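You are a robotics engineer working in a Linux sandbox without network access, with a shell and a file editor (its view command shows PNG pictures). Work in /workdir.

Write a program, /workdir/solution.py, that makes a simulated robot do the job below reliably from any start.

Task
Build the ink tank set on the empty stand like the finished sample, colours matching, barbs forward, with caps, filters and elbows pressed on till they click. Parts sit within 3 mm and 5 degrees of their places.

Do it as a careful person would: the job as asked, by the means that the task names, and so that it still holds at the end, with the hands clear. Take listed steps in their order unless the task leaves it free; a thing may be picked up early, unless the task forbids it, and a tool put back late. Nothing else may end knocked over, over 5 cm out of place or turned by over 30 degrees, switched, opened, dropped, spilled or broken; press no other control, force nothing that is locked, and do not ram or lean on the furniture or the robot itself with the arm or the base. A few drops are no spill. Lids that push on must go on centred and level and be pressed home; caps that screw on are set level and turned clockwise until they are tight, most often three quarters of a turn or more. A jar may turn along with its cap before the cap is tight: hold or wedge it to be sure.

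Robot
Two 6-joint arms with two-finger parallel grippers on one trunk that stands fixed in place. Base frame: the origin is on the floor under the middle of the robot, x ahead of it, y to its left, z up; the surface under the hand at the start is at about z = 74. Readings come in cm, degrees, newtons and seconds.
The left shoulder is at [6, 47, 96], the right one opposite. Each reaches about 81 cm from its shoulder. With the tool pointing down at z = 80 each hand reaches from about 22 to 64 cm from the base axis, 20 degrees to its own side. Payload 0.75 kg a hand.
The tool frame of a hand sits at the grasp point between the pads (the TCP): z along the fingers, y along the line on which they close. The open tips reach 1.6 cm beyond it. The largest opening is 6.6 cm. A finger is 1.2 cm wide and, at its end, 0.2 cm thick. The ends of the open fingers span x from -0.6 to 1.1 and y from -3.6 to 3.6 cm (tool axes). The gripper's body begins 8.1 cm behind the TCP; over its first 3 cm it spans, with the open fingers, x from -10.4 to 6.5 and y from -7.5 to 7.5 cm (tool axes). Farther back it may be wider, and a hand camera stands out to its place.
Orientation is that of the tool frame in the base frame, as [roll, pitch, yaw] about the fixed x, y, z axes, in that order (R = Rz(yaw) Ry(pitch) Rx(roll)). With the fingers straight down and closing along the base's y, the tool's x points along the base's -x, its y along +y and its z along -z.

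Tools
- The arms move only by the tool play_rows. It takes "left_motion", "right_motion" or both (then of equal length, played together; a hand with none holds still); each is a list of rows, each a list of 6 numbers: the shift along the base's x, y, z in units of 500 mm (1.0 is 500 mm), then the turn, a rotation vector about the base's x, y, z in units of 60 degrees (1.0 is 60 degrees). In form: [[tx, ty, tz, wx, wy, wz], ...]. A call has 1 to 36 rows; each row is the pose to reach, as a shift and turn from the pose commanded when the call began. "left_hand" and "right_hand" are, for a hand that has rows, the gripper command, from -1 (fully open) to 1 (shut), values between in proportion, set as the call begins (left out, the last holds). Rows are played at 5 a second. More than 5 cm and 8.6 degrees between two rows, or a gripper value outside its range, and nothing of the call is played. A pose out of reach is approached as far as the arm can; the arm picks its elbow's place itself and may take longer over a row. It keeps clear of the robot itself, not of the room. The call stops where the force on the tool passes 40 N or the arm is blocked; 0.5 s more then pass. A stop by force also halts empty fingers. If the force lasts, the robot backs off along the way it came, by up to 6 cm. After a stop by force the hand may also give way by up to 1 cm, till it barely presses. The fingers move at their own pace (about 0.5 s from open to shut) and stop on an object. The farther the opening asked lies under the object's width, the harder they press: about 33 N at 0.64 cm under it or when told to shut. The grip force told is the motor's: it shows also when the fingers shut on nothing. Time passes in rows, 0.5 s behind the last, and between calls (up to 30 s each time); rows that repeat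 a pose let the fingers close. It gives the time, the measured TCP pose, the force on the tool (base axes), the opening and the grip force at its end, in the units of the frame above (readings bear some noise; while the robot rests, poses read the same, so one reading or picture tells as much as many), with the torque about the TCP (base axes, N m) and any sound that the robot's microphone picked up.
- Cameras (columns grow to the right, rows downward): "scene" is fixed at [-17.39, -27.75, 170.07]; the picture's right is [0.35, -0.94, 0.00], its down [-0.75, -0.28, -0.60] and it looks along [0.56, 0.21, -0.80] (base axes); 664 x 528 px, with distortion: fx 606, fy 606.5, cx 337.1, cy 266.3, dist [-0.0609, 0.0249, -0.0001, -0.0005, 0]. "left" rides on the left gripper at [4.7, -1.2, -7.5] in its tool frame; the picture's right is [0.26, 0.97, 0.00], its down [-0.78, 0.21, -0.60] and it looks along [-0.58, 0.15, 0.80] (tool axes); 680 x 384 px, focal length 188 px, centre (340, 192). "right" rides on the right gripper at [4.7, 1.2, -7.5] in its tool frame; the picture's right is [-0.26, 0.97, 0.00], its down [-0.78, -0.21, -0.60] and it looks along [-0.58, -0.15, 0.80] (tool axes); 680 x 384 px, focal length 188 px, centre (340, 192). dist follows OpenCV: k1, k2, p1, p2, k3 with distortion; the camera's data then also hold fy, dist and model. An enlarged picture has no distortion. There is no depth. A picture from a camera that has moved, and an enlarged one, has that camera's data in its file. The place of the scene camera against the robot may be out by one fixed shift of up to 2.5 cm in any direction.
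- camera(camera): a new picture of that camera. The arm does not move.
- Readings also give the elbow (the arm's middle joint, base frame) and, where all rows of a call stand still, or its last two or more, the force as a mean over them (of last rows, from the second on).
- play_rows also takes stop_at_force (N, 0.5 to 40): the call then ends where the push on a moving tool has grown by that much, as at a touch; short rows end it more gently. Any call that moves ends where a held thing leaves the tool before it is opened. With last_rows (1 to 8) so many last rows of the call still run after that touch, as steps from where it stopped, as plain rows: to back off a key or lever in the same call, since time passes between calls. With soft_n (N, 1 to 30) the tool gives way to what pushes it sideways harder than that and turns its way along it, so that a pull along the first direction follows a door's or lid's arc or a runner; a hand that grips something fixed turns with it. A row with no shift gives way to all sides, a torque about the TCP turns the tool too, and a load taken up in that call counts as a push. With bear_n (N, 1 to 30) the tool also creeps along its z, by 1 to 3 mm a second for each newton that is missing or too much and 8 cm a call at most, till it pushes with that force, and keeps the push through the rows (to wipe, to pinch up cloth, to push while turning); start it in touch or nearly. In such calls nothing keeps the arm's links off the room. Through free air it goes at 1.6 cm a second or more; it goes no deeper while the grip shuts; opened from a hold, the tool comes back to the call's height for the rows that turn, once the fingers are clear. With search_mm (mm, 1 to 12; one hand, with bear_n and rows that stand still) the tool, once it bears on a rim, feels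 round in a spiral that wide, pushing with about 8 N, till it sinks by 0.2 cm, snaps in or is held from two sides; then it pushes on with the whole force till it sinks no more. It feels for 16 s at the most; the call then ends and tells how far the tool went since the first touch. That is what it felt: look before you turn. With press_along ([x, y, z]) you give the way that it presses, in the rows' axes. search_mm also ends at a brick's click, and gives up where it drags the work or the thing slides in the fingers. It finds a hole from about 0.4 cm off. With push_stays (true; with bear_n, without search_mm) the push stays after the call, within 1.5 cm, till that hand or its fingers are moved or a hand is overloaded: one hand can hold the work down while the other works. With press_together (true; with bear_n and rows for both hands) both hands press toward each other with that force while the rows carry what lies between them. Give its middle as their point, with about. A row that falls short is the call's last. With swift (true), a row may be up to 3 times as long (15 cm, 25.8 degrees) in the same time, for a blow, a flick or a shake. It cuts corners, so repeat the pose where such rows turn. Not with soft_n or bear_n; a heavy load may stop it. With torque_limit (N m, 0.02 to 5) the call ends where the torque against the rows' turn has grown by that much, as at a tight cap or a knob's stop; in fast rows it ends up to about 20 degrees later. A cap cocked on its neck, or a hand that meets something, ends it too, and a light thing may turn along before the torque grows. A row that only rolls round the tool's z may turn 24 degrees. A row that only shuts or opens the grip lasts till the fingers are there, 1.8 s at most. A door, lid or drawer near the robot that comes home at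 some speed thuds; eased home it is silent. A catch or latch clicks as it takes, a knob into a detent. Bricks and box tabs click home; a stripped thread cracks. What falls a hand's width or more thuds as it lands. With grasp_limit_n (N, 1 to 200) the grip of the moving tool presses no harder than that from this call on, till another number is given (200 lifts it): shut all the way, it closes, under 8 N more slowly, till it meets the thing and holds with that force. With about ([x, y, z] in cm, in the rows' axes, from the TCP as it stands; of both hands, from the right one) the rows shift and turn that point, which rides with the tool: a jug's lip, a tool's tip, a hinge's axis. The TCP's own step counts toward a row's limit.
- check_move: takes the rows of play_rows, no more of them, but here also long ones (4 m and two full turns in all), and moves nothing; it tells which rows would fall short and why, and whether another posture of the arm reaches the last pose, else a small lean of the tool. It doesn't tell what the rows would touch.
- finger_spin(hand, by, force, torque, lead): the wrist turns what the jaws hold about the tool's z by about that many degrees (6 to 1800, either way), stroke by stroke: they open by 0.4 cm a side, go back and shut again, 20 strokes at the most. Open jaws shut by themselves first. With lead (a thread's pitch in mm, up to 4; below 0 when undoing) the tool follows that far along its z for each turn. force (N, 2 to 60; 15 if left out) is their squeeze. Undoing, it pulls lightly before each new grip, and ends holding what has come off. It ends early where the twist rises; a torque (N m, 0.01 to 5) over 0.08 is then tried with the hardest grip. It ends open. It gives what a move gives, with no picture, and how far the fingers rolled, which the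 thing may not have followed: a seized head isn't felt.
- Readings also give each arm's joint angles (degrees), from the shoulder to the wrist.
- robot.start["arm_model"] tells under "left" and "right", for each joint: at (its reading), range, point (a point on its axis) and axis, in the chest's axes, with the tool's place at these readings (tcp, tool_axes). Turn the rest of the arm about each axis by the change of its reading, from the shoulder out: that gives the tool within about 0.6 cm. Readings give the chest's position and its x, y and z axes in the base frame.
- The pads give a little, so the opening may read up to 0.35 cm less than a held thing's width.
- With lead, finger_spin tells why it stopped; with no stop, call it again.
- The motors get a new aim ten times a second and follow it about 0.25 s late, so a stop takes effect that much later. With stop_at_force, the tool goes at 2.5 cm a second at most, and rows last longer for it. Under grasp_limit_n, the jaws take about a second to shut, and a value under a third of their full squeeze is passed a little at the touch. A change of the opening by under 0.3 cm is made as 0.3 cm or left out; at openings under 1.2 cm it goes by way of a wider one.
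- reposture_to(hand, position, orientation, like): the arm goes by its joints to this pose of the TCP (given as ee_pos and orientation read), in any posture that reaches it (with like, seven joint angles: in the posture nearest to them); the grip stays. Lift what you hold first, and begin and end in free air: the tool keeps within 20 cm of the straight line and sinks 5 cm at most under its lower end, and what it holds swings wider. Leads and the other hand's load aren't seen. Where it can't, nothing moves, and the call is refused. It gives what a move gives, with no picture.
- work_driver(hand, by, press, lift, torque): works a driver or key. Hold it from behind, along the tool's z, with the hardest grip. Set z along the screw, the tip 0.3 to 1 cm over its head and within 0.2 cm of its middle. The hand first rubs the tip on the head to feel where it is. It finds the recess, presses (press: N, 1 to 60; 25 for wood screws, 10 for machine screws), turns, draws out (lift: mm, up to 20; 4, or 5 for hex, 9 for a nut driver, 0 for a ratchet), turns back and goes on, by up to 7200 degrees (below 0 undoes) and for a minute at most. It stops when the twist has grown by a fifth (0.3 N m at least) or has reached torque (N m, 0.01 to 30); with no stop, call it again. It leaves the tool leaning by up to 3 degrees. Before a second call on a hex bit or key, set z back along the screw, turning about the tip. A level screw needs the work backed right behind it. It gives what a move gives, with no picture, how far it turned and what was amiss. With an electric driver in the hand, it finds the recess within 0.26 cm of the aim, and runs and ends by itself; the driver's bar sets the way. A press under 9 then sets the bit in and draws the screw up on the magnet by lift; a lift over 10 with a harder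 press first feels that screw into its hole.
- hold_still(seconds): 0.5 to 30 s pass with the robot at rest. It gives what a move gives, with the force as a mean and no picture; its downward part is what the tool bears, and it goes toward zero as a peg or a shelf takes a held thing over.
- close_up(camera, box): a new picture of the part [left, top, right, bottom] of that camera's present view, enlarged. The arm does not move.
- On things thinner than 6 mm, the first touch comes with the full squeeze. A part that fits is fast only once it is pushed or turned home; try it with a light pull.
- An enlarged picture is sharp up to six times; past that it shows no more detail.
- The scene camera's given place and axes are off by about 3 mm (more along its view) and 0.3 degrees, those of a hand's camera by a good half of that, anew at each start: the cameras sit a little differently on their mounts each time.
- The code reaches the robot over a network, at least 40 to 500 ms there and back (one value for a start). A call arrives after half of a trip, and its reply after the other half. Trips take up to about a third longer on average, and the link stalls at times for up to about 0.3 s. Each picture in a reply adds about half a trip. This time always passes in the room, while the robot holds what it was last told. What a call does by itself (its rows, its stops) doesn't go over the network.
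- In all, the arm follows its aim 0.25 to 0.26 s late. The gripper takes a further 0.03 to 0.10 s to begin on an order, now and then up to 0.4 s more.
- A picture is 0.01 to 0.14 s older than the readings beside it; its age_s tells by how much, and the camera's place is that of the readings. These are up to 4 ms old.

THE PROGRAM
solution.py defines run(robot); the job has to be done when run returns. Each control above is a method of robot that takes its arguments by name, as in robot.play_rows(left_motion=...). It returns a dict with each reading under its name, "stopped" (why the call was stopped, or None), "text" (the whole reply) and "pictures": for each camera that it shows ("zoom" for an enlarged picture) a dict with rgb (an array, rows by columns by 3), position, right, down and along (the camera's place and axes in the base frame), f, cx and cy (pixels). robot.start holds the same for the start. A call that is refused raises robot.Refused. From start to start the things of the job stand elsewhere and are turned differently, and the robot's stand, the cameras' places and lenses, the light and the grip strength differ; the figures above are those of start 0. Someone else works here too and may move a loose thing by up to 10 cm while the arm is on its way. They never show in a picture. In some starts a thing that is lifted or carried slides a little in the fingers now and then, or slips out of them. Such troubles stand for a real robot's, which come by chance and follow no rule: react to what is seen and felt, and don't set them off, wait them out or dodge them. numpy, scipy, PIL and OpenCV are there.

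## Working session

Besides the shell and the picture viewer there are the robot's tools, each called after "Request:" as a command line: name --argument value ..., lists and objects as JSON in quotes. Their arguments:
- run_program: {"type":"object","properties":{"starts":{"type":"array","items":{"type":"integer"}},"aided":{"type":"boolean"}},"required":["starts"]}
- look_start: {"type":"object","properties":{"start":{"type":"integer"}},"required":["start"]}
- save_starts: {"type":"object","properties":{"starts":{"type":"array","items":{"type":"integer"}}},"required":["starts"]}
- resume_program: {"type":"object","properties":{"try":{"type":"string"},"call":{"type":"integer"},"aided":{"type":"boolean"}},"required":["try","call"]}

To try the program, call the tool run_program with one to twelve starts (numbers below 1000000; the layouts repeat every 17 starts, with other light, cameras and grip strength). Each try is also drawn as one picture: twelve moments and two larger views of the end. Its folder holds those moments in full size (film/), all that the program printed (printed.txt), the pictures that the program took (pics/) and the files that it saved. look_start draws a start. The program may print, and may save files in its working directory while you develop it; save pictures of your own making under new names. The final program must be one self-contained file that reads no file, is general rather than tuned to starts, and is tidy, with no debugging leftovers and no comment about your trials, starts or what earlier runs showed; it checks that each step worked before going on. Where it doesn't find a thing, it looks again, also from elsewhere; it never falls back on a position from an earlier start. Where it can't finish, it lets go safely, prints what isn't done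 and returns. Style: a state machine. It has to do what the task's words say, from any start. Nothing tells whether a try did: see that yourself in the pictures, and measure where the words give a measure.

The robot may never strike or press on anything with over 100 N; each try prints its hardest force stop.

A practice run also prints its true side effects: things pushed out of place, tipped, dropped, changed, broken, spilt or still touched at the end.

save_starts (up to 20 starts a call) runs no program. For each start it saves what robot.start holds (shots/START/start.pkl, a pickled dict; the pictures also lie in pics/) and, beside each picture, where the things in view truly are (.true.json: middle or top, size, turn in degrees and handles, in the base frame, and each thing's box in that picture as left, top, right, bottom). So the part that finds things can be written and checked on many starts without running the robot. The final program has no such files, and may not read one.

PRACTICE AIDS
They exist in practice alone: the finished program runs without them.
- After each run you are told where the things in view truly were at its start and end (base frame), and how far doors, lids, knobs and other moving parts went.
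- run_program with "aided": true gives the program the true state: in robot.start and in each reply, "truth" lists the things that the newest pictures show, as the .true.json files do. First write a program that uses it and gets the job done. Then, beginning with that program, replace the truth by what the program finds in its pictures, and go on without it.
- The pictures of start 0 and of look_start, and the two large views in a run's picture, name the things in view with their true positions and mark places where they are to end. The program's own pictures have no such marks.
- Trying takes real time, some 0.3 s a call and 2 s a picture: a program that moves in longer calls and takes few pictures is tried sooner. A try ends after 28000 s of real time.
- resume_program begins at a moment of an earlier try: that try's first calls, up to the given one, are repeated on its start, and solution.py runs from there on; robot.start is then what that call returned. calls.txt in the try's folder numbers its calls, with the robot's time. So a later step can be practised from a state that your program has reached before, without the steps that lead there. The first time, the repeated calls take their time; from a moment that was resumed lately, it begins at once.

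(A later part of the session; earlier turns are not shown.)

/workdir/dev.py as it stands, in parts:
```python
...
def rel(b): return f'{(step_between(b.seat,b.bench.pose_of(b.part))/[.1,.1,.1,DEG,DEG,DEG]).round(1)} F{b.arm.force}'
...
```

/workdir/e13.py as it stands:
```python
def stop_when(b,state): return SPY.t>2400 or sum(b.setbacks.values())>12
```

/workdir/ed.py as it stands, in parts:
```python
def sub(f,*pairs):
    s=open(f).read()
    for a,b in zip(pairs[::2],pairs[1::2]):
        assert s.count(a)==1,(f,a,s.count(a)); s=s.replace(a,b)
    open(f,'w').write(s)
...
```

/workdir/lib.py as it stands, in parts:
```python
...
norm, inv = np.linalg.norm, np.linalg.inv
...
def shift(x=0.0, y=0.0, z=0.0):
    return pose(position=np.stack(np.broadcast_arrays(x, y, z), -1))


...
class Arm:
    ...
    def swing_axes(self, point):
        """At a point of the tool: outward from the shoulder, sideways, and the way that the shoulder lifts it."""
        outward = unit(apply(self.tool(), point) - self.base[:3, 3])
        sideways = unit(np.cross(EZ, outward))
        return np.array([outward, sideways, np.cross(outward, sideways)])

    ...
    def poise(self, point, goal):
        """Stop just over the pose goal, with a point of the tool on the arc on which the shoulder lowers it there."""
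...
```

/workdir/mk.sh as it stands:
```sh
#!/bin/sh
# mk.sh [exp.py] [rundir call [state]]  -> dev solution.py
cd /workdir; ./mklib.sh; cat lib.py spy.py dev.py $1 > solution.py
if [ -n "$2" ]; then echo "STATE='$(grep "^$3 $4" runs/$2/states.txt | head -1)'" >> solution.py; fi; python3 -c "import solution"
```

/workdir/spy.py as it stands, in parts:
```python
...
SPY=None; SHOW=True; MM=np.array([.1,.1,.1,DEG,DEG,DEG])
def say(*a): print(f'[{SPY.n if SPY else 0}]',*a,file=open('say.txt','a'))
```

```bash
cd /workdir && cat src/k_plan.py; cat spy.py dev.py
```

```text
# ----------------------------------------------------------------------------
# Planning. The stand is so far out that the hands must lean to reach it, and a
# hand cannot lean every way. So a part is often set down on the way, turned or
# stood up, and taken anew by the same hand or by the other.
# ----------------------------------------------------------------------------

MOVE_COST = 2.5


class Move:
    """One hand's move of a part from the pose start to the pose end, with the gaps to open to.

    grasp is the tool's pose on the part. final tells whether the move ends in the part's slot.
    """

    def __init__(self, arm, grasp, hold, start, end, gaps, final):
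        self.arm, self.grasp, self.hold, self.start, self.end = arm, grasp, hold, start, end
        (self.start_gap, self.end_gap), self.final = gaps, final


def free_spots(bench, part, cloud):
    """Poses in which the part may be put down in between."""
    kind, here = part.kind, bench.pose_of(part)
    rests = kind.rests if tilt_of(here) > 25 else kind.rests[:1]
    spots = apply(bench.room, np.stack(grid((-20, -16.5, -13, -9.5), np.arange(-22, 43, 4), 0), 1))
    middle = apply(here, kind.shape.middle)
    spots = spots[(abs(spots[:, 1]) < 19) | (abs(spots[:, 1] - middle[1]) < 7)]
    low = cloud[cloud[:, 2] < TABLE + 12]
    poses = []
    for spot, (k, rest) in itertools.product(spots, enumerate(rests)):
        near = low[norm(low[:, :2] - spot[:2], axis=1) < kind.shape.radius + 3]
        for yaw in (0,) if kind.is_round and k == 0 else range(0, 360, 30):
            T = standing(*spot, yaw) @ shift(*-apply(rest, kind.shape.middle)[:2]) @ rest
            on_table = apply(inv(bench.room) @ T, kind.shape.box())[:, 0].min() > -24
            if on_table and kind.shape.nearest(apply(inv(T), near)) > 1.6:
                poses.append(T)
    return poses


def tightness(to_fingers, to_hand):
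    """The cost of the fingers and the hand coming that near to something."""
    cost = 8 * np.maximum(0.4 - to_fingers, 0) + 1.5 * np.maximum(2 - to_hand, 0)
    return np.where((to_fingers > 0.1) & (to_hand > 0.6), cost, np.inf)


def posture_costs(bench, tools, gaps, floors):
    """For each tool pose and each arm, how awkward it is."""
    shape = tools.shape[:-2]
    costs, down = np.full(shape + (2,), np.inf), tools[..., 2, 2] < -np.cos(63 * DEG)
    tools, gaps, floors = tools[down], np.broadcast_to(gaps, shape)[down], np.broadcast_to(floors, shape)[down]
    shared = ((180 - tilt_of(tools)) / 55) ** 2 + tightness(*lowest(tools, gaps) - floors)
    for T in bench.shunned:
        shared += 3 * np.exp(-(((tools - T) / (0.6, 0.6, 0.6, 3)) ** 2).sum((1, 2)))
    costs[down] = np.stack([3 * strain(arm.joints(tools)) + shared for arm in bench.arms], 1)
    return costs


def finger_room(tool, width, cloud):
    """The cost of a grasp among the things around it, and the gap to open to."""
    choices, to_trunk = [], TRUNK.nearest(apply(tool, HAND.vertices))
    for k, spare in enumerate(SPARE_GAPS):
        to_fingers, to_hand = clearances(tool, width + spare, cloud)
        choices.append((0.7 * k + tightness(to_fingers, min(to_hand, to_trunk)), width + spare))
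    return min(choices)


def way_up(arm, shape, T, grasp, cloud):
    """The cost of lifting a shape from T, where the arm has to draw it in as it goes up."""
    lifted = arm.tool(arm.raised(T @ grasp, np.arange(0, 12, 1.5))) @ inv(grasp)
    if not np.isfinite(lifted).all():
        return np.inf
    gaps = [shape.nearest(apply(inv(L), cloud)) for L in lifted if norm((L - T)[:2, 3]) > 0.2]
    return 30 * max(1 - min(gaps, default=1), 0)


def approach(bench, slot):
    """The shift from a slot to where its part waits, clear of the neighbours, while the camera looks."""
    aside = (-0.5 * (slot.kind is ELBOW), 0)
    if slot.kind is TANK:
        sides = [np.sign(y) for y in ((slot.T - other.T)[1, 3] for other in bench.filled()) if abs(y) < 5]
        aside = (-6.2 * (len(sides) > 1), sum(sides))
    return shift(*bench.stand[:3, :3] @ (*aside, slot.kind.entry + 2.0))


def plan_move(bench, part, slot, held=None):
    """The first move of the cheapest way of the part to its slot, or None if there is none.

    held is the hold that a hand already has on it.
    """
    kind, cloud, arms = part.kind, bench.cloud(but=part), bench.arms
    poses = np.array([bench.pose_of(part), bench.stand @ slot.T] + free_spots(bench, part, cloud))[:, None] @ kind.spins
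    grasps, holds = zip(*([(inv(part.T), held)] if held else []) + kind.grasps)
    grasps, (widths, extra, final) = np.array(grasps), np.array([(h.width, h.cost, h.final) for h in holds]).T
    floors = apply(poses[:, :1, None], kind.shape.vertices)[..., 2].min(-1)
    # By place, spin, grasp and arm. From straight above, a part would hide its seat.
    cost = posture_costs(bench, poses[:, :, None] @ grasps, widths + SPARE_GAPS[0], floors) + extra[:, None] / 2
    cost[1] += np.where(final, 30 * np.maximum(grasps[:, 2, 0] + 0.3, 0) ** 2, np.inf)[:, None]
    gaps = {}
    if held:
        now = 0, 0, 0, arms.index(part.holder)
        cost[0], cost[now], gaps[now] = np.inf, 0, 0
    while True:
        least = cost.min(1).reshape(len(poses), -1)  # by place and choice of grasp and arm
        remaining = np.where(np.arange(len(poses)) == 1, 0, np.inf)
        for _ in range(5):
            onward = (least[1:] + remaining[1:, None]).min(0) + MOVE_COST
            remaining = np.minimum(remaining, (least + onward).min(1))
        if np.isinf(remaining[0]):
            return None
        stops, place = [], 0
        while place != 1:
            choice = np.argmin(least[place] + onward)
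            grasp, arm = divmod(choice, len(arms))
            for place in (place, 1 + np.argmin(least[1:, choice] + remaining[1:])):
                stops.append((place, np.argmin(cost[place, :, grasp, arm]), grasp, arm))
        unchecked = set(stops) - set(gaps)
        if not unchecked:
            break
        for stop in unchecked:
            T, grasp = poses[stop[:2]], stop[2]
            crowding, gaps[stop] = finger_room(T @ grasps[grasp], widths[grasp], cloud)
            T = approach(bench, slot) @ T if stop[0] == 1 else T
            cost[stop] += crowding + way_up(arms[stop[3]], kind.shape, T, grasps[grasp], cloud)
    say("  plan", slot, f"{remaining[0]:.1f}", len(gaps), *[f"{'>' if k % 2 else '| ' + arms[s[3]].side[0] + str(widths[s[2]].round(1))} {poses[s[:2]][:2, 3].round()} h{wrap(heading((poses[s[:2]] @ grasps[s[2]])[:3, 1]) - 90):.0f} l{180 - tilt_of(poses[s[:2]] @ grasps[s[2]]):.0f} c{cost[s]:.1f}" for k, s in enumerate(stops)])  #D
    first, second = stops[:2]
    return Move(arms[first[3]], grasps[first[2]], holds[first[2]], poses[first[:2]], poses[second[:2]],
                (gaps[first], gaps[second]), second[0] == 1)



# ---- dev only ----
import pickle, time, os, traceback, base64, zlib
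np.set_printoptions(precision=2,suppress=True,linewidth=200)
KINDS={k.name:k for k in(TANK,PLATE,CAP,FILTER,ELBOW,BOARD)}
class Spy:
    def __init__(s,robot):
        s.robot=robot; s.start=robot.start; s.Refused=robot.Refused; s.tag=None; s.log=[('start',{'tag':None},s.strip(robot.start))]; s.n=0; s.t=robot.start.get('time',0); s.truth=robot.start.get('truth')
    def strip(s,r):
        q={k:v for k,v in r.items() if k!='pictures'}
        q['pictures']={c:{k:v for k,v in p.items() if k!='rgb'} for c,p in r.get('pictures',{}).items()}
        return q
    def __getattr__(s,name):
        if name.startswith('__'): raise AttributeError(name)
        def call(**kw):
            r=getattr(s.robot,name)(**kw); s.n+=1; s.t=r.get('time',s.t); s.truth=r.get('truth',s.truth)
            s.log.append((name,dict(kw,tag=s.tag),s.strip(r))); t=extra(r['text'])
            if name not in('close_up','camera') and t.strip(' |'): say('   TEXT',t[:300])
            return r
        return call
    def save(s): pickle.dump(s.log,open('log.pkl','wb'))
def draw(view,items,screens=(),text='',gain=1.0):
    im=np.clip(255*(view.rgb[:,:,::-1]/255)**0.7*gain,0,255).astype(np.uint8).copy()
    for k,(sh,T) in enumerate(items):
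        P,_=edges_in_sight(sh,T,screens)
        for u,v in np.round(view.pixels(P)).astype(int):
            if 0<=u<im.shape[1] and 0<=v<im.shape[0]: im[v,u]=[(0,255,0),(255,0,255),(0,255,255)][k%3]
    cv2.putText(im,text,(4,16),0,0.55,(0,0,0),3,cv2.LINE_AA); cv2.putText(im,text,(4,16),0,0.55,(0,255,255),1,cv2.LINE_AA)
    return im
def truth_pose(t):
    kind=[k for k in('plate','tank','cap','filter','elbow') if k in t['name']][0]
    return kind,shift(*t['centre'])@turn('z',t['yaw']+90)@shift(*-KINDS[kind].shape.middle)
def extra(t): return ' | '.join(l for l in t.split('\n') if not l.startswith(('left','right','chest','time','stops so far')))
def named():
    N=dict({k:v.shape for k,v in KINDS.items()},ZONE=TANK_ZONE,STAND=STAND,TRUNK=TRUNK,**{f'F{i}':f for i,f in enumerate(FIXTURES)}); N.update({'K'+k.name:k for k in KINDS.values()}); return N
class Pk(pickle.Pickler):
    def persistent_id(s,o):
        if isinstance(o,Spy): return 'spy'
        if isinstance(o,(Shape,Kind)):
            for k,v in named().items():
                if v is o: return k
            if len(o.solids)>40: return 'sample'
def dump(o,name):
    import io
    b=io.BytesIO(); Pk(b).dump(o); open(name,'wb').write(base64.b64encode(zlib.compress(b.getvalue())))
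def undump(text,spy):
    import io
    class U(pickle.Unpickler):
        def persistent_load(s,k): return spy if k=='spy' else FIXTURES[-1] if k=='sample' else named()[k]
        def find_class(s,m,n): return globals()[n] if m=='devmod' else super().find_class(m,n)
    return U(io.BytesIO(zlib.decompress(base64.b64decode(text)))).load()
import sys,types
def register():
    m=sys.modules['devmod']=types.ModuleType('devmod')
    for k,v in list(globals().items()):
        if isinstance(v,type) and v.__module__==Spy.__module__ and v is not Spy: v.__module__='devmod'; setattr(m,k,v)
SPY=None; SHOW=True; MM=np.array([.1,.1,.1,DEG,DEG,DEG])
def say(*a): print(f'[{SPY.n if SPY else 0}]',*a,file=open('say.txt','a'))

register()
STATE=None
def show(view,shape,fit,screens,step=np.zeros(6),tag=''):
    name=tag or next((k for k,v in named().items() if v is shape),'set' if shape.radius>5 else 'post')
    say(f'  see {name} {fit.score:.2f} n{fit.count} L{fit.length:.0f}',(step/[.1,.1,.1,DEG,DEG,DEG]).round(1))
    cv2.imwrite(f'd{SPY.n:04d}_{name}.jpg',draw(view,[(shape,fit.T)],screens,f'{SPY.n} {name} {fit.score:.2f}'),[1,88])
    SPY.fits.append((SPY.n,name,fit.T,view.f,view.centre,view.q,view.gap))
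def snap(b,tag):
    v=b.arm.picture(apply(b.bench.pose_of(b.part),b.part.shape.box(1))); cv2.imwrite(f'd{SPY.n:04d}_{tag}.jpg',draw(v,[(b.part.shape,inv(b.arm.camera())@b.bench.pose_of(b.part))],(),f'{SPY.n} {tag}'),[1,88])
def told(bench,arm,view,p):
    c=apply(p.T,p.shape.middle)
    say('  id',(c-bench.room[:3,3]).round(1),*[f'{q.sort[0]} {q.kind.name} {q.score:.2f} t{tilt_of(q.T):.0f};' for q in identify.all[:2]])
    cv2.imwrite(f'd{SPY.n:04d}_id.jpg',draw(view,[(p.shape,inv(arm.camera())@p.T)],(),f'{SPY.n} {p.sort[0]} {p.kind.name} {p.score:.2f}'),[1,88])
    SPY.fits.append((SPY.n,'id '+p.kind.name+f' {p.score:.2f}',inv(arm.camera())@p.T,view.f,view.centre,view.q,view.gap))
def keep(view,tag,arm,spots):
    im=draw(view,[],(),f'{SPY.n} {tag}')
    for u,v in view.pixels(apply(inv(arm.camera()),spots)).astype(int): cv2.circle(im,(int(u),int(v)),3,(255,0,255),1)
    cv2.imwrite(f'd{SPY.n:04d}_{tag}.jpg',im,[1,88])
def rel(b): return f'{(step_between(b.seat,b.bench.pose_of(b.part))/[.1,.1,.1,DEG,DEG,DEG]).round(1)} F{b.arm.force}'
def checkpoint(b,state):
    say(f'{state.__name__.upper()} {b.slot or ""} t={SPY.t:.0f} cpu={time.process_time():.0f}')
    for a in b.bench.arms: a.lens.rgb=None
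    b.next=state.__name__; dump(b,'tmp.b64'); open('states.txt','a').write(f'{SPY.n} {state.__name__} {open("tmp.b64").read()}\n')
    if stop_when(b,state): raise KeyboardInterrupt
def stop_when(b,state): return False
def prepare(b): pass
def parts_from_truth(bench):
    K={k.name:k for k in KINDS}
    for _,_,r in SPY.log:
        for t in r.get('truth') or []:
            k,T=truth_pose(t)
            if t.get('tilt',0)<30 and not any(norm(p.T[:2,3]-T[:2,3])<1 for p in bench.parts): bench.parts.append(Part(K[k],t['name'].split()[0].replace('tank','black'),T))
    say('parts',len(bench.parts))
def run(robot):
    global SPY
    SPY=Spy(robot); SPY.fits=[]; t0=time.time()
    try:
        if STATE: n,name,text=STATE.split(); SPY.n=int(n); b=undump(text,SPY); prepare(b); b.run(getattr(b,b.next))
        else: b=Builder(SPY); prepare(b); b.run()
    except KeyboardInterrupt: pass
    except Exception: say(traceback.format_exc()); print('CRASH')
    finally: SPY.save(); pickle.dump(SPY.fits,open('fits.pkl','wb')); say('END real',round(time.time()-t0),'cpu',round(time.process_time()))
PLATES=[[46.0, -17.0], [39.1, -0.5], [36.5, 18.7], [45.0, 2.6], [31.4, 16.6], [45.1, 5.6], [32.1, -4.8], [40.1, -8.5], [29.7, -14.2], [32.0, -10.7], [29.6, 3.9], [35.8, -3.8], [29.6, -7.3], [28.7, 4.4], [31.9, -9.0], [33.8, -17.5], [29.0, -7.1]]
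def layout():
    c=[t['centre'][:2] for _,_,r in SPY.log for t in r.get('truth') or [] if 'plate' in t['name']]; return int(norm(np.subtract(PLATES,c[0]),axis=1).argmin()) if c else -1
```

```bash
cd /workdir && cat src/m_main.py
```

```text
# ----------------------------------------------------------------------------
# The state machine. Each state is a method that returns the next one.
#
#   calibrate > survey > choose > locate > grip > check_hold > carry
#   carry > set_down > choose                       (a stop on the way)
#   carry > align > insert > press > [tamp] > inspect > [straighten] > choose
#   choose > finish
#
# search, find_stand, back_off, recover and give_up deal with setbacks.
# ----------------------------------------------------------------------------

class Builder:
    PATIENCE = 16  # setbacks at one slot
    STRIPS = (45, 33, 21, 9, -3, -15, -38, -27, -48)
    SLANTS = (20, 35, 5)

    def __init__(self, robot):
        self.robot, self.bench = robot, Bench(robot)
        self.arm = self.slot = self.part = self.move = self.seat = None
        self.setbacks = collections.Counter()
        self.misses = 0      # tries that failed with the present hold
        self.searches = 0    # searches since a part was last found or lost
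        self.lost_at = 0.0   # the strip where a part was last seen
        self.twist = 0.0     # by how many degrees the last elbow is turned on its peg

    def run(self, state=None):
        state = state or self.calibrate
        while state:
            checkpoint(self, state)  #D
            try:
                state = state()
            except (Interrupted, self.robot.Refused) as reason:
                state = self.setback(reason, self.recover)

    def setback(self, reason, state):
        say("SETBACK", self.slot, reason)  #D
        self.setbacks[self.slot] += 1
        return state if self.setbacks[self.slot] < self.PATIENCE + 6 else self.give_up

    def lose(self, part):
        """Forget a part. The next search begins where it was."""
        self.lost_at, self.searches = (inv(self.bench.room) @ self.bench.pose_of(part))[1, 3], 0
        self.bench.parts.remove(part)

    def on_seat(self):
        """The part's pose, taken from its seat."""
        return inv(self.seat) @ self.bench.pose_of(self.part)

    def height(self):
        return self.on_seat()[2, 3]

    def astray(self):
        return norm(self.on_seat()[:2, 3]) > max(0.55, 0.2 * self.part.shape.radius) or tilt_of(self.on_seat()) > 10

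    def sinks_under(self, level):
        """Lower the part until it is under that height over its seat. False if it is held up before."""
        point, before = self.part.T[:3, 3], np.inf
        if self.height() > level:
            self.arm.sink(point, self.height() - level + 0.25, 5)
            say("  sunk", rel(self))  #D
        while level < self.height() < before - 0.12:
            before = self.height()
            self.arm.sink(point, 0.45, 3, restart=False)
            say("  sunk", rel(self))  #D
        return self.height() <= level

    def headroom(self, tool):
        """How far the part stands up beyond the fingertips of that tool pose."""
        return apply(self.bench.pose_of(self.part), self.part.shape.vertices)[:, 2].max() - apply(tool, FINGERTIP)[2]

    def hold_changed(self):
        """Look whether the part no longer sits in the fingers as its move was planned."""
        see_held(self.bench, self.part)
        change = step_between(self.move.grasp, inv(self.part.T))
        return self.arm.gap < 0.2 or norm(change[:3]) > 0.35 or norm(change[3:]) > 6 * DEG

    def let_go(self):
        part, arm = self.part, self.arm
        part.holder, part.T = None, self.bench.pose_of(part)
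        arm.play([arm.q], **arm.opening(self.move.end_gap))
        arm.rise(self.headroom(arm.tool()) + 1.5, 0.3)

    def see_placed(self):
        """Look at the part that has been let go on its seat: its pose there, or None if it is not on it."""
        bench, part, arm = self.bench, self.part, self.arm
        part.slot, part.T = self.slot, self.slot.T
        seat = see_seat(bench, arm, self.slot)
        self.seat = self.seat if seat is None else part.kind.spun_like(seat, self.seat)
        part.slot, part.T = None, self.seat
        view = arm.picture(apply(self.seat, part.shape.box(0.5)))
        T = see(bench, arm, view, part.shape, self.seat, doubt(0.2, (0.7, 0.7, 6)), 0.5, [part], (-8, 0, 8))
        say("  PLACED", self.slot, T is not None and step_between(self.seat, part.kind.spun_like(T, self.seat)) / MM)  #D
        return None if T is None or norm((T - self.seat)[:2, 3]) > 0.4 else inv(self.seat) @ T

    # Getting to know the robot and the bench

    def calibrate(self):
        """Look at the stand from many postures of both arms, and read the colours of its pegs."""
        bench, calibration, votes = self.bench, None, collections.Counter()
        for arm in bench.arms[::-1]:
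            self.arm = arm
            sight = seek_stand(bench, arm, USUAL_PLACE if bench.stand is None else bench.stand[:2, 3])
            if sight is None:
                return self.setback("the stand is not to be seen", self.calibrate)
            mounted = find_mount(arm)
            stand = arm.camera(sight[0].q) @ sight[1].T
            calibration = calibration or Calibration(bench.arms, stand)
            if norm((stand - calibration.stand())[:2, 3]) > 5:
                return self.setback("the stand has moved", self.calibrate)
            calibration.add(arm, *sight)
            used, good = [arm.q], 0
            while good < 5:
                bench.stand = calibration.stand()
                if bench.room is None or norm(bench.room - bench.stand) < 3:
                    bench.room = bench.stand
                tools = np.array(bench.viewpoints(arm, apply(bench.stand, STAND.middle), (25, 30, 38), (5, 15, 25, 35)))
                novelty = norm((arm.joints(tools)[:, None] - used) * (2, 1, 1, 1, 1, 0.5), axis=2).min(1)
                bench.go(arm, tools[np.argmax(novelty)], WIDEST)
                mounted = mounted or find_mount(arm)
                used.append(arm.q)
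                view, fit = stand_fit(bench, arm, max(3 - good, 1.3))
                say("  stand", mounted, round(fit.score, 2), fit.count, step_between(bench.stand, arm.camera() @ fit.T) / MM)  #D
                if fit.score > 0.62:
                    good += 1
                    calibration.add(arm, view, fit)
                    screens = bench.screens(arm, view, [STAND])
                    votes.update((colour_of(view, [PEG], fit.T @ shift(PEG_X, y), screens), y) for y in POCKETS_Y)
                elif len(used) > good + 3:
                    return self.setback("the stand has moved", self.calibrate)
        bench.stand = calibration.stand()
        bench.slots = all_slots(max(itertools.permutations(COLOURS),
                                    key=lambda order: sum(votes[pair] for pair in zip(order, POCKETS_Y))))
        return self.survey

    def survey(self):
        for y in self.STRIPS:
            scan(self.bench, y, self.SLANTS[0])
        self.bench.unexplored = []
        say("PARTS", len(self.bench.parts), *sorted(f"{p.sort[0][:3]}-{p.kind.name[:3]} {p.score:.2f}" for p in self.bench.parts))  #D
        return self.choose

    def choose(self):
        """Pick the next slot. One that keeps failing waits for others, as far as the order of building allows."""
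        bench = self.bench
        empty = [slot for slot in bench.slots if slot not in bench.filled()]
        ready = [slot for slot in empty if (slot.kind is empty[0].kind or empty[0].kind.clicks)
                 and bench.loose(slot.sort) and self.setbacks[slot] < self.PATIENCE]
        if bench.missing() and self.searches < (2 if ready else 5):
            return self.search
        if not ready:
            return self.finish
        self.slot = min(ready, key=lambda slot: self.setbacks[slot] // 6)
        self.part = min(bench.loose(self.slot.sort),
                        key=lambda part: norm(part.T[:3, 3] - apply(bench.stand, (-15, 0, 0))) + 30 * part.refusals)
        return self.locate

    def search(self):
        """Look for missing parts, from where one was last seen outward, each time from other places."""
        bench, known = self.bench, list(self.bench.parts)
        strips = np.unique(np.clip(self.lost_at + 4 * self.searches + np.arange(-121, 111, 11), -49, 47))
        looks = {functools.partial(scan, bench, y, self.SLANTS[self.searches % 3]): abs(y - self.lost_at) for y in strips}
        if any(slot.kind is PLATE for slot in bench.filled()):
            looks[functools.partial(scan_set, bench)] = abs(self.lost_at) + 12
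        for look in sorted(looks, key=looks.get):
            look()
            if not bench.missing() and all(part in known or part.score > CONVINCING for part in bench.parts):
                break
        self.searches += 1
        return self.choose

    def find_stand(self):
        sight = seek_stand(self.bench, self.arm, self.bench.stand[:2, 3])
        if sight is None:
            return self.setback("the stand is not to be seen", self.check_hold)
        self.bench.stand = levelled(self.arm.camera() @ sight[1].T)
        return self.check_hold

    # Taking and carrying a part

    def locate(self):
        """Plan the part's next move, hover over it and see that it is there."""
        bench, part = self.bench, self.part
        if part.refusals > 2:
            self.lose(part)
            return self.setback("it cannot be gripped", self.choose)
        move = self.move = plan_move(bench, part, self.slot)
        if move is None:
            part.refusals += 1
            return self.setback("there is no way to grip it", self.choose)
        arm, tool = move.arm, move.start @ move.grasp
        self.arm, self.misses = arm, 0
        bench.go(arm, arm.tool(arm.raised(tool, np.array([self.headroom(tool) + 2.5]))[0]), move.start_gap)
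        for board in bench.loose(("grey", BOARD)):
            if board.shape.nearest(apply(inv(board.T) @ part.T, part.shape.vertices)) < 2:
                see_loose(bench, arm, board, 0.8)
        seen = examine(bench, arm, SMALL if part.kind in SMALL else [part.kind], apply(part.T, part.shape.box(1.2)), 2, part)
        if seen.sort != part.sort or seen.score < -0.08:
            bench.shunned.append(tool)
            self.lose(part)
            bench.note(seen)
            return self.setback("it is not where it was", self.choose)
        part.T, part.score = part.kind.spun_like(seen.T, move.start), max(seen.score, 0)
        change = step_between(move.start, part.T)
        say("  change", change / MM)  #D
        if norm(change[:2]) > 1 or norm(change[3:]) > 10 * DEG:
            return self.setback("it lies otherwise", self.locate)
        return self.grip

    def grip(self):
        bench, part, arm, move = self.bench, self.part, self.arm, self.move
        arm.line(shift(z=self.headroom(part.T @ move.grasp) + 0.6) @ part.T @ move.grasp)
        if not see_loose(bench, arm, part, 0.5):
            bench.shunned.append(part.T @ move.grasp)
            return self.setback("it is not where it was", self.locate)
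        tool = part.T @ move.grasp
        arrived = arm.descend(tool, self.headroom(tool) + 0.3)
        held = inv(arm.tool()) @ part.T
        if arrived:
            arm.play([arm.q], **arm.opening(0))
        say("  gap", arm.gap, move.hold.width, step_between(tool, arm.tool()) / MM)  #D
        if not -0.45 < arm.gap - move.hold.width < 0.2:
            part.refusals += 1
            bench.shunned.append(tool)
            arm.set_gap(move.start_gap)
            return self.setback("the grip has missed", self.locate)
        off_centre = apply(held @ move.grasp, FINGERTIP)[1]
        part.holder, part.T, part.refusals = arm, shift(y=-off_centre) @ held, 0
        arm.rise(1.5, 0.3)
        return self.check_hold

    def check_hold(self):
        """See whether, and how, the hand holds the part. One that has fallen may have upset others."""
        bench, part = self.bench, self.part
        if self.arm.gap > 0.2:
            see_held(bench, part)
            return self.carry
        spot = bench.pose_of(part)[:2, 3]
        self.lose(part)
        bench.parts = [other for other in bench.parts
                       if other.slot or other.kind is BOARD or norm(other.T[:2, 3] - spot) > 2.2 * part.shape.radius]
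        return self.setback("the hand is empty", self.choose)

    def carry(self):
        """Take the part over its slot or, if it needs another hold for that, over a free spot."""
        bench, part, arm = self.bench, self.part, self.arm
        final = self.move.hold.final and self.misses < 2 and self.setbacks[self.slot] < self.PATIENCE
        move = plan_move(bench, part, self.slot, self.move.hold._replace(cost=0, final=final))
        if move is None:
            part.T, self.misses = inv(self.move.grasp), np.inf
            return self.setback("there is no way on with this hold", self.carry)
        self.move = move
        bench.go(arm, (approach(bench, self.slot) if move.final else shift(z=2.0)) @ move.end @ inv(part.T))
        return self.align if move.final else self.set_down

    def set_down(self):
        bench, part, arm = self.bench, self.part, self.arm
        if np.isfinite(self.misses) and self.hold_changed():
            return self.setback("it has moved in the fingers", self.check_hold)
        arm.line(shift(z=0.4) @ self.move.end @ inv(part.T), 0.3)
        arm.touch_down(part.T[:3, 3], 2.5)
        say("  down", step_between(self.move.end, bench.pose_of(part)) / MM, arm.force)  #D
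        arm.ease()
        self.let_go()
        if not see_loose(bench, arm, part, 0.6):
            self.lose(part)
            return self.setback("it has not stayed put", self.choose)
        return self.choose

    # Putting a part in its place

    def align(self):
        """Bring the part to just over its seat."""
        bench, part, arm = self.bench, self.part, self.arm
        for _ in range(3):
            if self.hold_changed():
                return self.setback("it has moved in the fingers", self.check_hold)
            seat = see_seat(bench, arm, self.slot)
            if seat is None:
                bench.shunned.append(self.move.end @ self.move.grasp)
                return self.setback("the stand is not where it was", self.find_stand)
            self.seat = part.kind.spun_like(seat, self.move.end)
            miss = step_between(bench.pose_of(part), self.seat)
            if norm(miss[:2]) < 0.4 and norm(miss[3:]) < 2 * DEG:
                break
            arm.line(self.seat @ shift(z=part.kind.entry + 1.8) @ inv(part.T))
        arm.poise(part.T[:3, 3], self.seat @ shift(z=part.kind.entry) @ inv(part.T))
        say("  over", rel(self))  #D
        return self.insert

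    def insert(self):
        """Let the part sink onto its counterpart, and feel round if it comes to rest on the rim."""
        part, arm = self.part, self.arm
        arm.clicked, inside = False, part.kind.entry - 0.43
        entered = self.sinks_under(inside)
        if not entered:
            snap(self, "rim")  #D
            inside = max(inside, self.height() - 0.35)
            arm.feel(part.T[:3, 3], 0.25 + 0.1 * self.misses, 2)
            say("  felt", rel(self))  #D
            entered = self.sinks_under(inside)
        if (not entered or self.astray()) and not arm.clicked:
            return self.setback("it does not go in", self.back_off)
        if self.height() > 0.5:
            arm.line(shift(z=-self.height()) @ arm.tool(), 0.15)
            say("  lowered", rel(self))  #D
        return self.press

    def press(self):
        """Push the part home. Without a click, look that it really sits on its counterpart before letting go."""
        part, arm = self.part, self.arm
        arm.press(part.T[:3, 3], (12, 19, 26) if part.kind.clicks else (5,))
        if not (part.kind.clicks and arm.clicked):
            see_held(self.bench, part)
            say("  sits", rel(self))  #D
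            if self.height() > 0.45 or self.astray() or arm.gap < 0.2:
                return self.setback("it does not go home", self.back_off)
        self.let_go()
        return self.tamp if part.kind.clicks and not arm.clicked else self.inspect

    def back_off(self):
        self.misses += 1
        self.bench.shunned.append(self.arm.tool())
        self.arm.ease()
        self.arm.rise(self.part.kind.entry + 2.0 - self.height(), 0.2)
        return self.check_hold

    def tamp(self):
        """Press the part home with the fingertips on its top, on one spot after another in case it is cocked."""
        part, arm = self.part, self.arm
        height, radius, gap = part.kind.crown
        for spot in radius * np.array([(0, 0), (1, 0), (-0.5, 0.85), (-0.5, -0.85)]):
            placed = self.see_placed()
            if placed is None:
                break
            tool = self.seat @ self.move.grasp
            edge = FINGERTIP - EX * np.clip(3 * tool[2, 0], -0.5, 0.5)
            tool = shift(*apply(self.seat @ placed, height * EZ) + (*spot, 0) - apply(tool, edge)) @ tool
            arm.line(shift(z=1.3) @ tool, 0.3, **arm.opening(gap))
            arm.poise(edge, tool)
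            arm.sink(edge, apply(arm.tool() - tool, edge)[2] + 0.25, 5)
            say("  on top", (apply(inv(self.seat @ placed) @ arm.tool(), edge) * 10).round(1), arm.force); snap(self, "tamp")  #D
            arm.press(edge, (15, 22, 29, 36))
            arm.rise(2, 0.3)
            arm.set_gap(self.move.end_gap)
            if arm.clicked:
                return self.inspect
        return self.setback("it does not click", self.locate)

    def inspect(self):
        """See the part in its place, and whether its barb, if it has one, points forward."""
        part, placed = self.part, self.see_placed()
        if placed is None and not self.arm.clicked:
            return self.setback("it is not in its place", self.locate)
        part.slot, part.T = self.slot, self.slot.T
        self.twist = yaw_of(placed) if part.kind is ELBOW and placed is not None else 0
        return self.straighten if abs(self.twist) > 3 and self.misses < 5 else self.choose

    def straighten(self):
        """Turn an elbow on its peg."""
        arm = self.arm
        self.misses += 1
        tool = self.seat @ turn("z", self.twist) @ self.move.grasp
        if arm.descend(tool, self.headroom(tool) + 0.3):
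            arm.play([arm.q], **arm.opening(0))
            arm.line(arm.tool() @ inv(self.move.grasp) @ turn("z", -self.twist) @ self.move.grasp, 0.15)
            arm.play([arm.q], **arm.opening(self.move.end_gap))
        arm.rise(self.headroom(arm.tool()) + 1.5, 0.3)
        return self.inspect if arm.clicked else self.tamp

    # Ending

    def recover(self):
        """After a move that was cut short, get clear and see what the hand holds."""
        bench = self.bench
        for arm in bench.arms:
            if arm.stopped:
                arm.set_gap(0 if bench.load_of(arm) else arm.gap + 0.5)
                arm.rise(1.5, 0.3)
        if bench.unexplored:
            return self.survey if bench.slots else self.calibrate
        if not bench.load_of(self.arm):
            return self.choose
        return self.find_stand if self.arm.gap > 0.2 else self.check_hold

    def give_up(self):
        if self.bench.load_of(self.arm):
            with contextlib.suppress(Interrupted, self.robot.Refused):
                self.arm.touch_down(self.part.T[:3, 3], 15)
                self.arm.ease()
                self.let_go()
        return self.finish

    def finish(self):
        with contextlib.suppress(Interrupted, self.robot.Refused):
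            self.bench.park()
        empty = [str(slot) for slot in self.bench.slots if slot not in self.bench.filled()]
        if not self.bench.slots:
            print("Not done: the stand was not found.")
        else:
            print("Not done: " + ", ".join(empty) + "." if empty else "The set is complete.")


def run(robot):
    Builder(robot).run()
```

```bash
cd /workdir && cat ins2.py && python3 ins2.py 023 024 | tail -30; cat ed.py; nproc; free -g; df -h /workdir | tail -1
```

```text
import re,sys,glob,collections,numpy as np
np.set_printoptions(precision=2,suppress=True)
S=collections.defaultdict(list)
for f in sum((sorted(glob.glob(f'runs/{a}_*/say.txt')) for a in sys.argv[1:]),[]):
    cur=None
    for l in open(f):
        m=re.search(r'plan \w+ (\w+) .*?\| ([lr])([\d.]+) .*?> \[.*?\] h(-?\d+) l(\d+)',l)
        if m: key=(m[1],m[2]); h,lean=int(m[4]),int(m[5])
        m=re.search(r' (over|sunk|felt|lowered) \[(.*?)\]',l)
        if m:
            v=np.array(m[2].split(),float)
            if m[1]=='over': cur=dict(felt=False,rim=None,h=h,lean=lean)
            elif cur is not None:
                if m[1]=='felt': cur['felt']=True; cur['rim']=cur['last']
                cur['last']=v
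        if cur and re.search(r'\] (PRESS|BACK_OFF)',l): cur['ok']='PRESS' in l; S[key].append(cur); cur=None
for k in sorted(S):
    L=S[k]; d=np.array([c['last'][:2] for c in L if c['ok'] and not c['felt']]); fe=np.array([c['last'][:2] for c in L if c['ok'] and c['felt']]).reshape(-1,2); r=np.array([c['rim'][:2] for c in L if c['felt']]).reshape(-1,2)
    print(k,len(L),'fail',sum(not c['ok'] for c in L),'| direct',len(d),d.mean(0),d.std(0),*(('| rim',len(r),np.median(r,0),'| after',np.median(fe,0)) if len(fe) else ()))
('cap', 'l') 15 fail 0 | direct 14 [-0.75  0.89] [0.56 0.39] | rim 1 [-0.5  0.1] | after [-0.2  0.1]
('cap', 'r') 62 fail 1 | direct 48 [-0.93 -0.9 ] [0.45 0.5 ] | rim 14 [0.7 0.9] | after [-0.4 -0.1]
('elbow', 'l') 30 fail 0 | direct 19 [-0.53  0.44] [0.22 0.21] | rim 11 [ 1.  -0.7] | after [-0.3  0.2]
('elbow', 'r') 41 fail 3 | direct 26 [-0.78 -0.29] [0.28 0.2 ] | rim 15 [1.  0.2] | after [-0.6 -0.1]
('filter', 'l') 18 fail 0 | direct 16 [-0.14  1.3 ] [0.45 0.31] | rim 2 [0.3 0. ] | after [ 2.65 -0.45]
('filter', 'r') 57 fail 0 | direct 46 [-0.13 -1.01] [0.5  0.62] | rim 11 [0.9 0.2] | after [1.7 0.4]
('plate', 'l') 14 fail 2 | direct 12 [-0.83  1.36] [0.33 0.61]
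('plate', 'r') 7 fail 0 | direct 6 [-0.85 -1.2 ] [0.44 0.29] | rim 1 [0.7 1.1] | after [ 0.9 -3.2]
('tank', 'l') 69 fail 4 | direct 62 [-1.02  1.41] [0.82 0.93] | rim 7 [-0.5 -0.1] | after [-2.7  1. ]
('tank', 'r') 17 fail 0 | direct 17 [-0.94 -0.61] [0.61 0.58]
def sub(f,*pairs):
    s=open(f).read()
    for a,b in zip(pairs[::2],pairs[1::2]):
        assert s.count(a)==1,(f,a,s.count(a)); s=s.replace(a,b)
    open(f,'w').write(s)
def between(f,a,b,new):
    s=open(f).read(); assert s.count(a)==1,(f,a,s.count(a)); i=s.index(a); j=s.index(b,i+1) if b else len(s); open(f,'w').write(s[:i]+new+s[j:])
2
               total        used        free      shared  buff/cache   available
Mem:               3           0           3           0           0           3
Swap:              0           0           0
/dev/vda        252G  5.6G   76G   7% /
```

```bash
cd /workdir && python3 - <<'E'
from ed import *
sub('src/m_main.py','''        arm.poise(part.T[:3, 3], self.seat @ shift(z=part.kind.entry) @ inv(part.T))
        say("  over", rel(self))  #D
''','''        bias = 0.05 * (SPY.n % 3)  #D
        inward = -bias * arm.swing_axes(part.T[:3, 3])[0]
        arm.poise(part.T[:3, 3], shift(*inward) @ self.seat @ shift(z=part.kind.entry) @ inv(part.T))
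        say("  over", rel(self), "bias", bias)  #D
''')
E
./mk.sh e13.py && cp -r src src_026
```

```text
(no output)
```

```bash
cd /workdir && grep -n "bias" src/m_main.py && tail -3 solution.py && ls -d src_026 && ls runs | tail -3
```

```text
286:        bias = 0.05 * (SPY.n % 3)  #D
287:        inward = -bias * arm.swing_axes(part.T[:3, 3])[0]
289:        say("  over", rel(self), "bias", bias)  #D
def layout():
    c=[t['centre'][:2] for _,_,r in SPY.log for t in r.get('truth') or [] if 'plate' in t['name']]; return int(norm(np.subtract(PLATES,c[0]),axis=1).argmin()) if c else -1
def stop_when(b,state): return SPY.t>2400 or sum(b.setbacks.values())>12
src_026
024_start52
024_start57
025_start52
```

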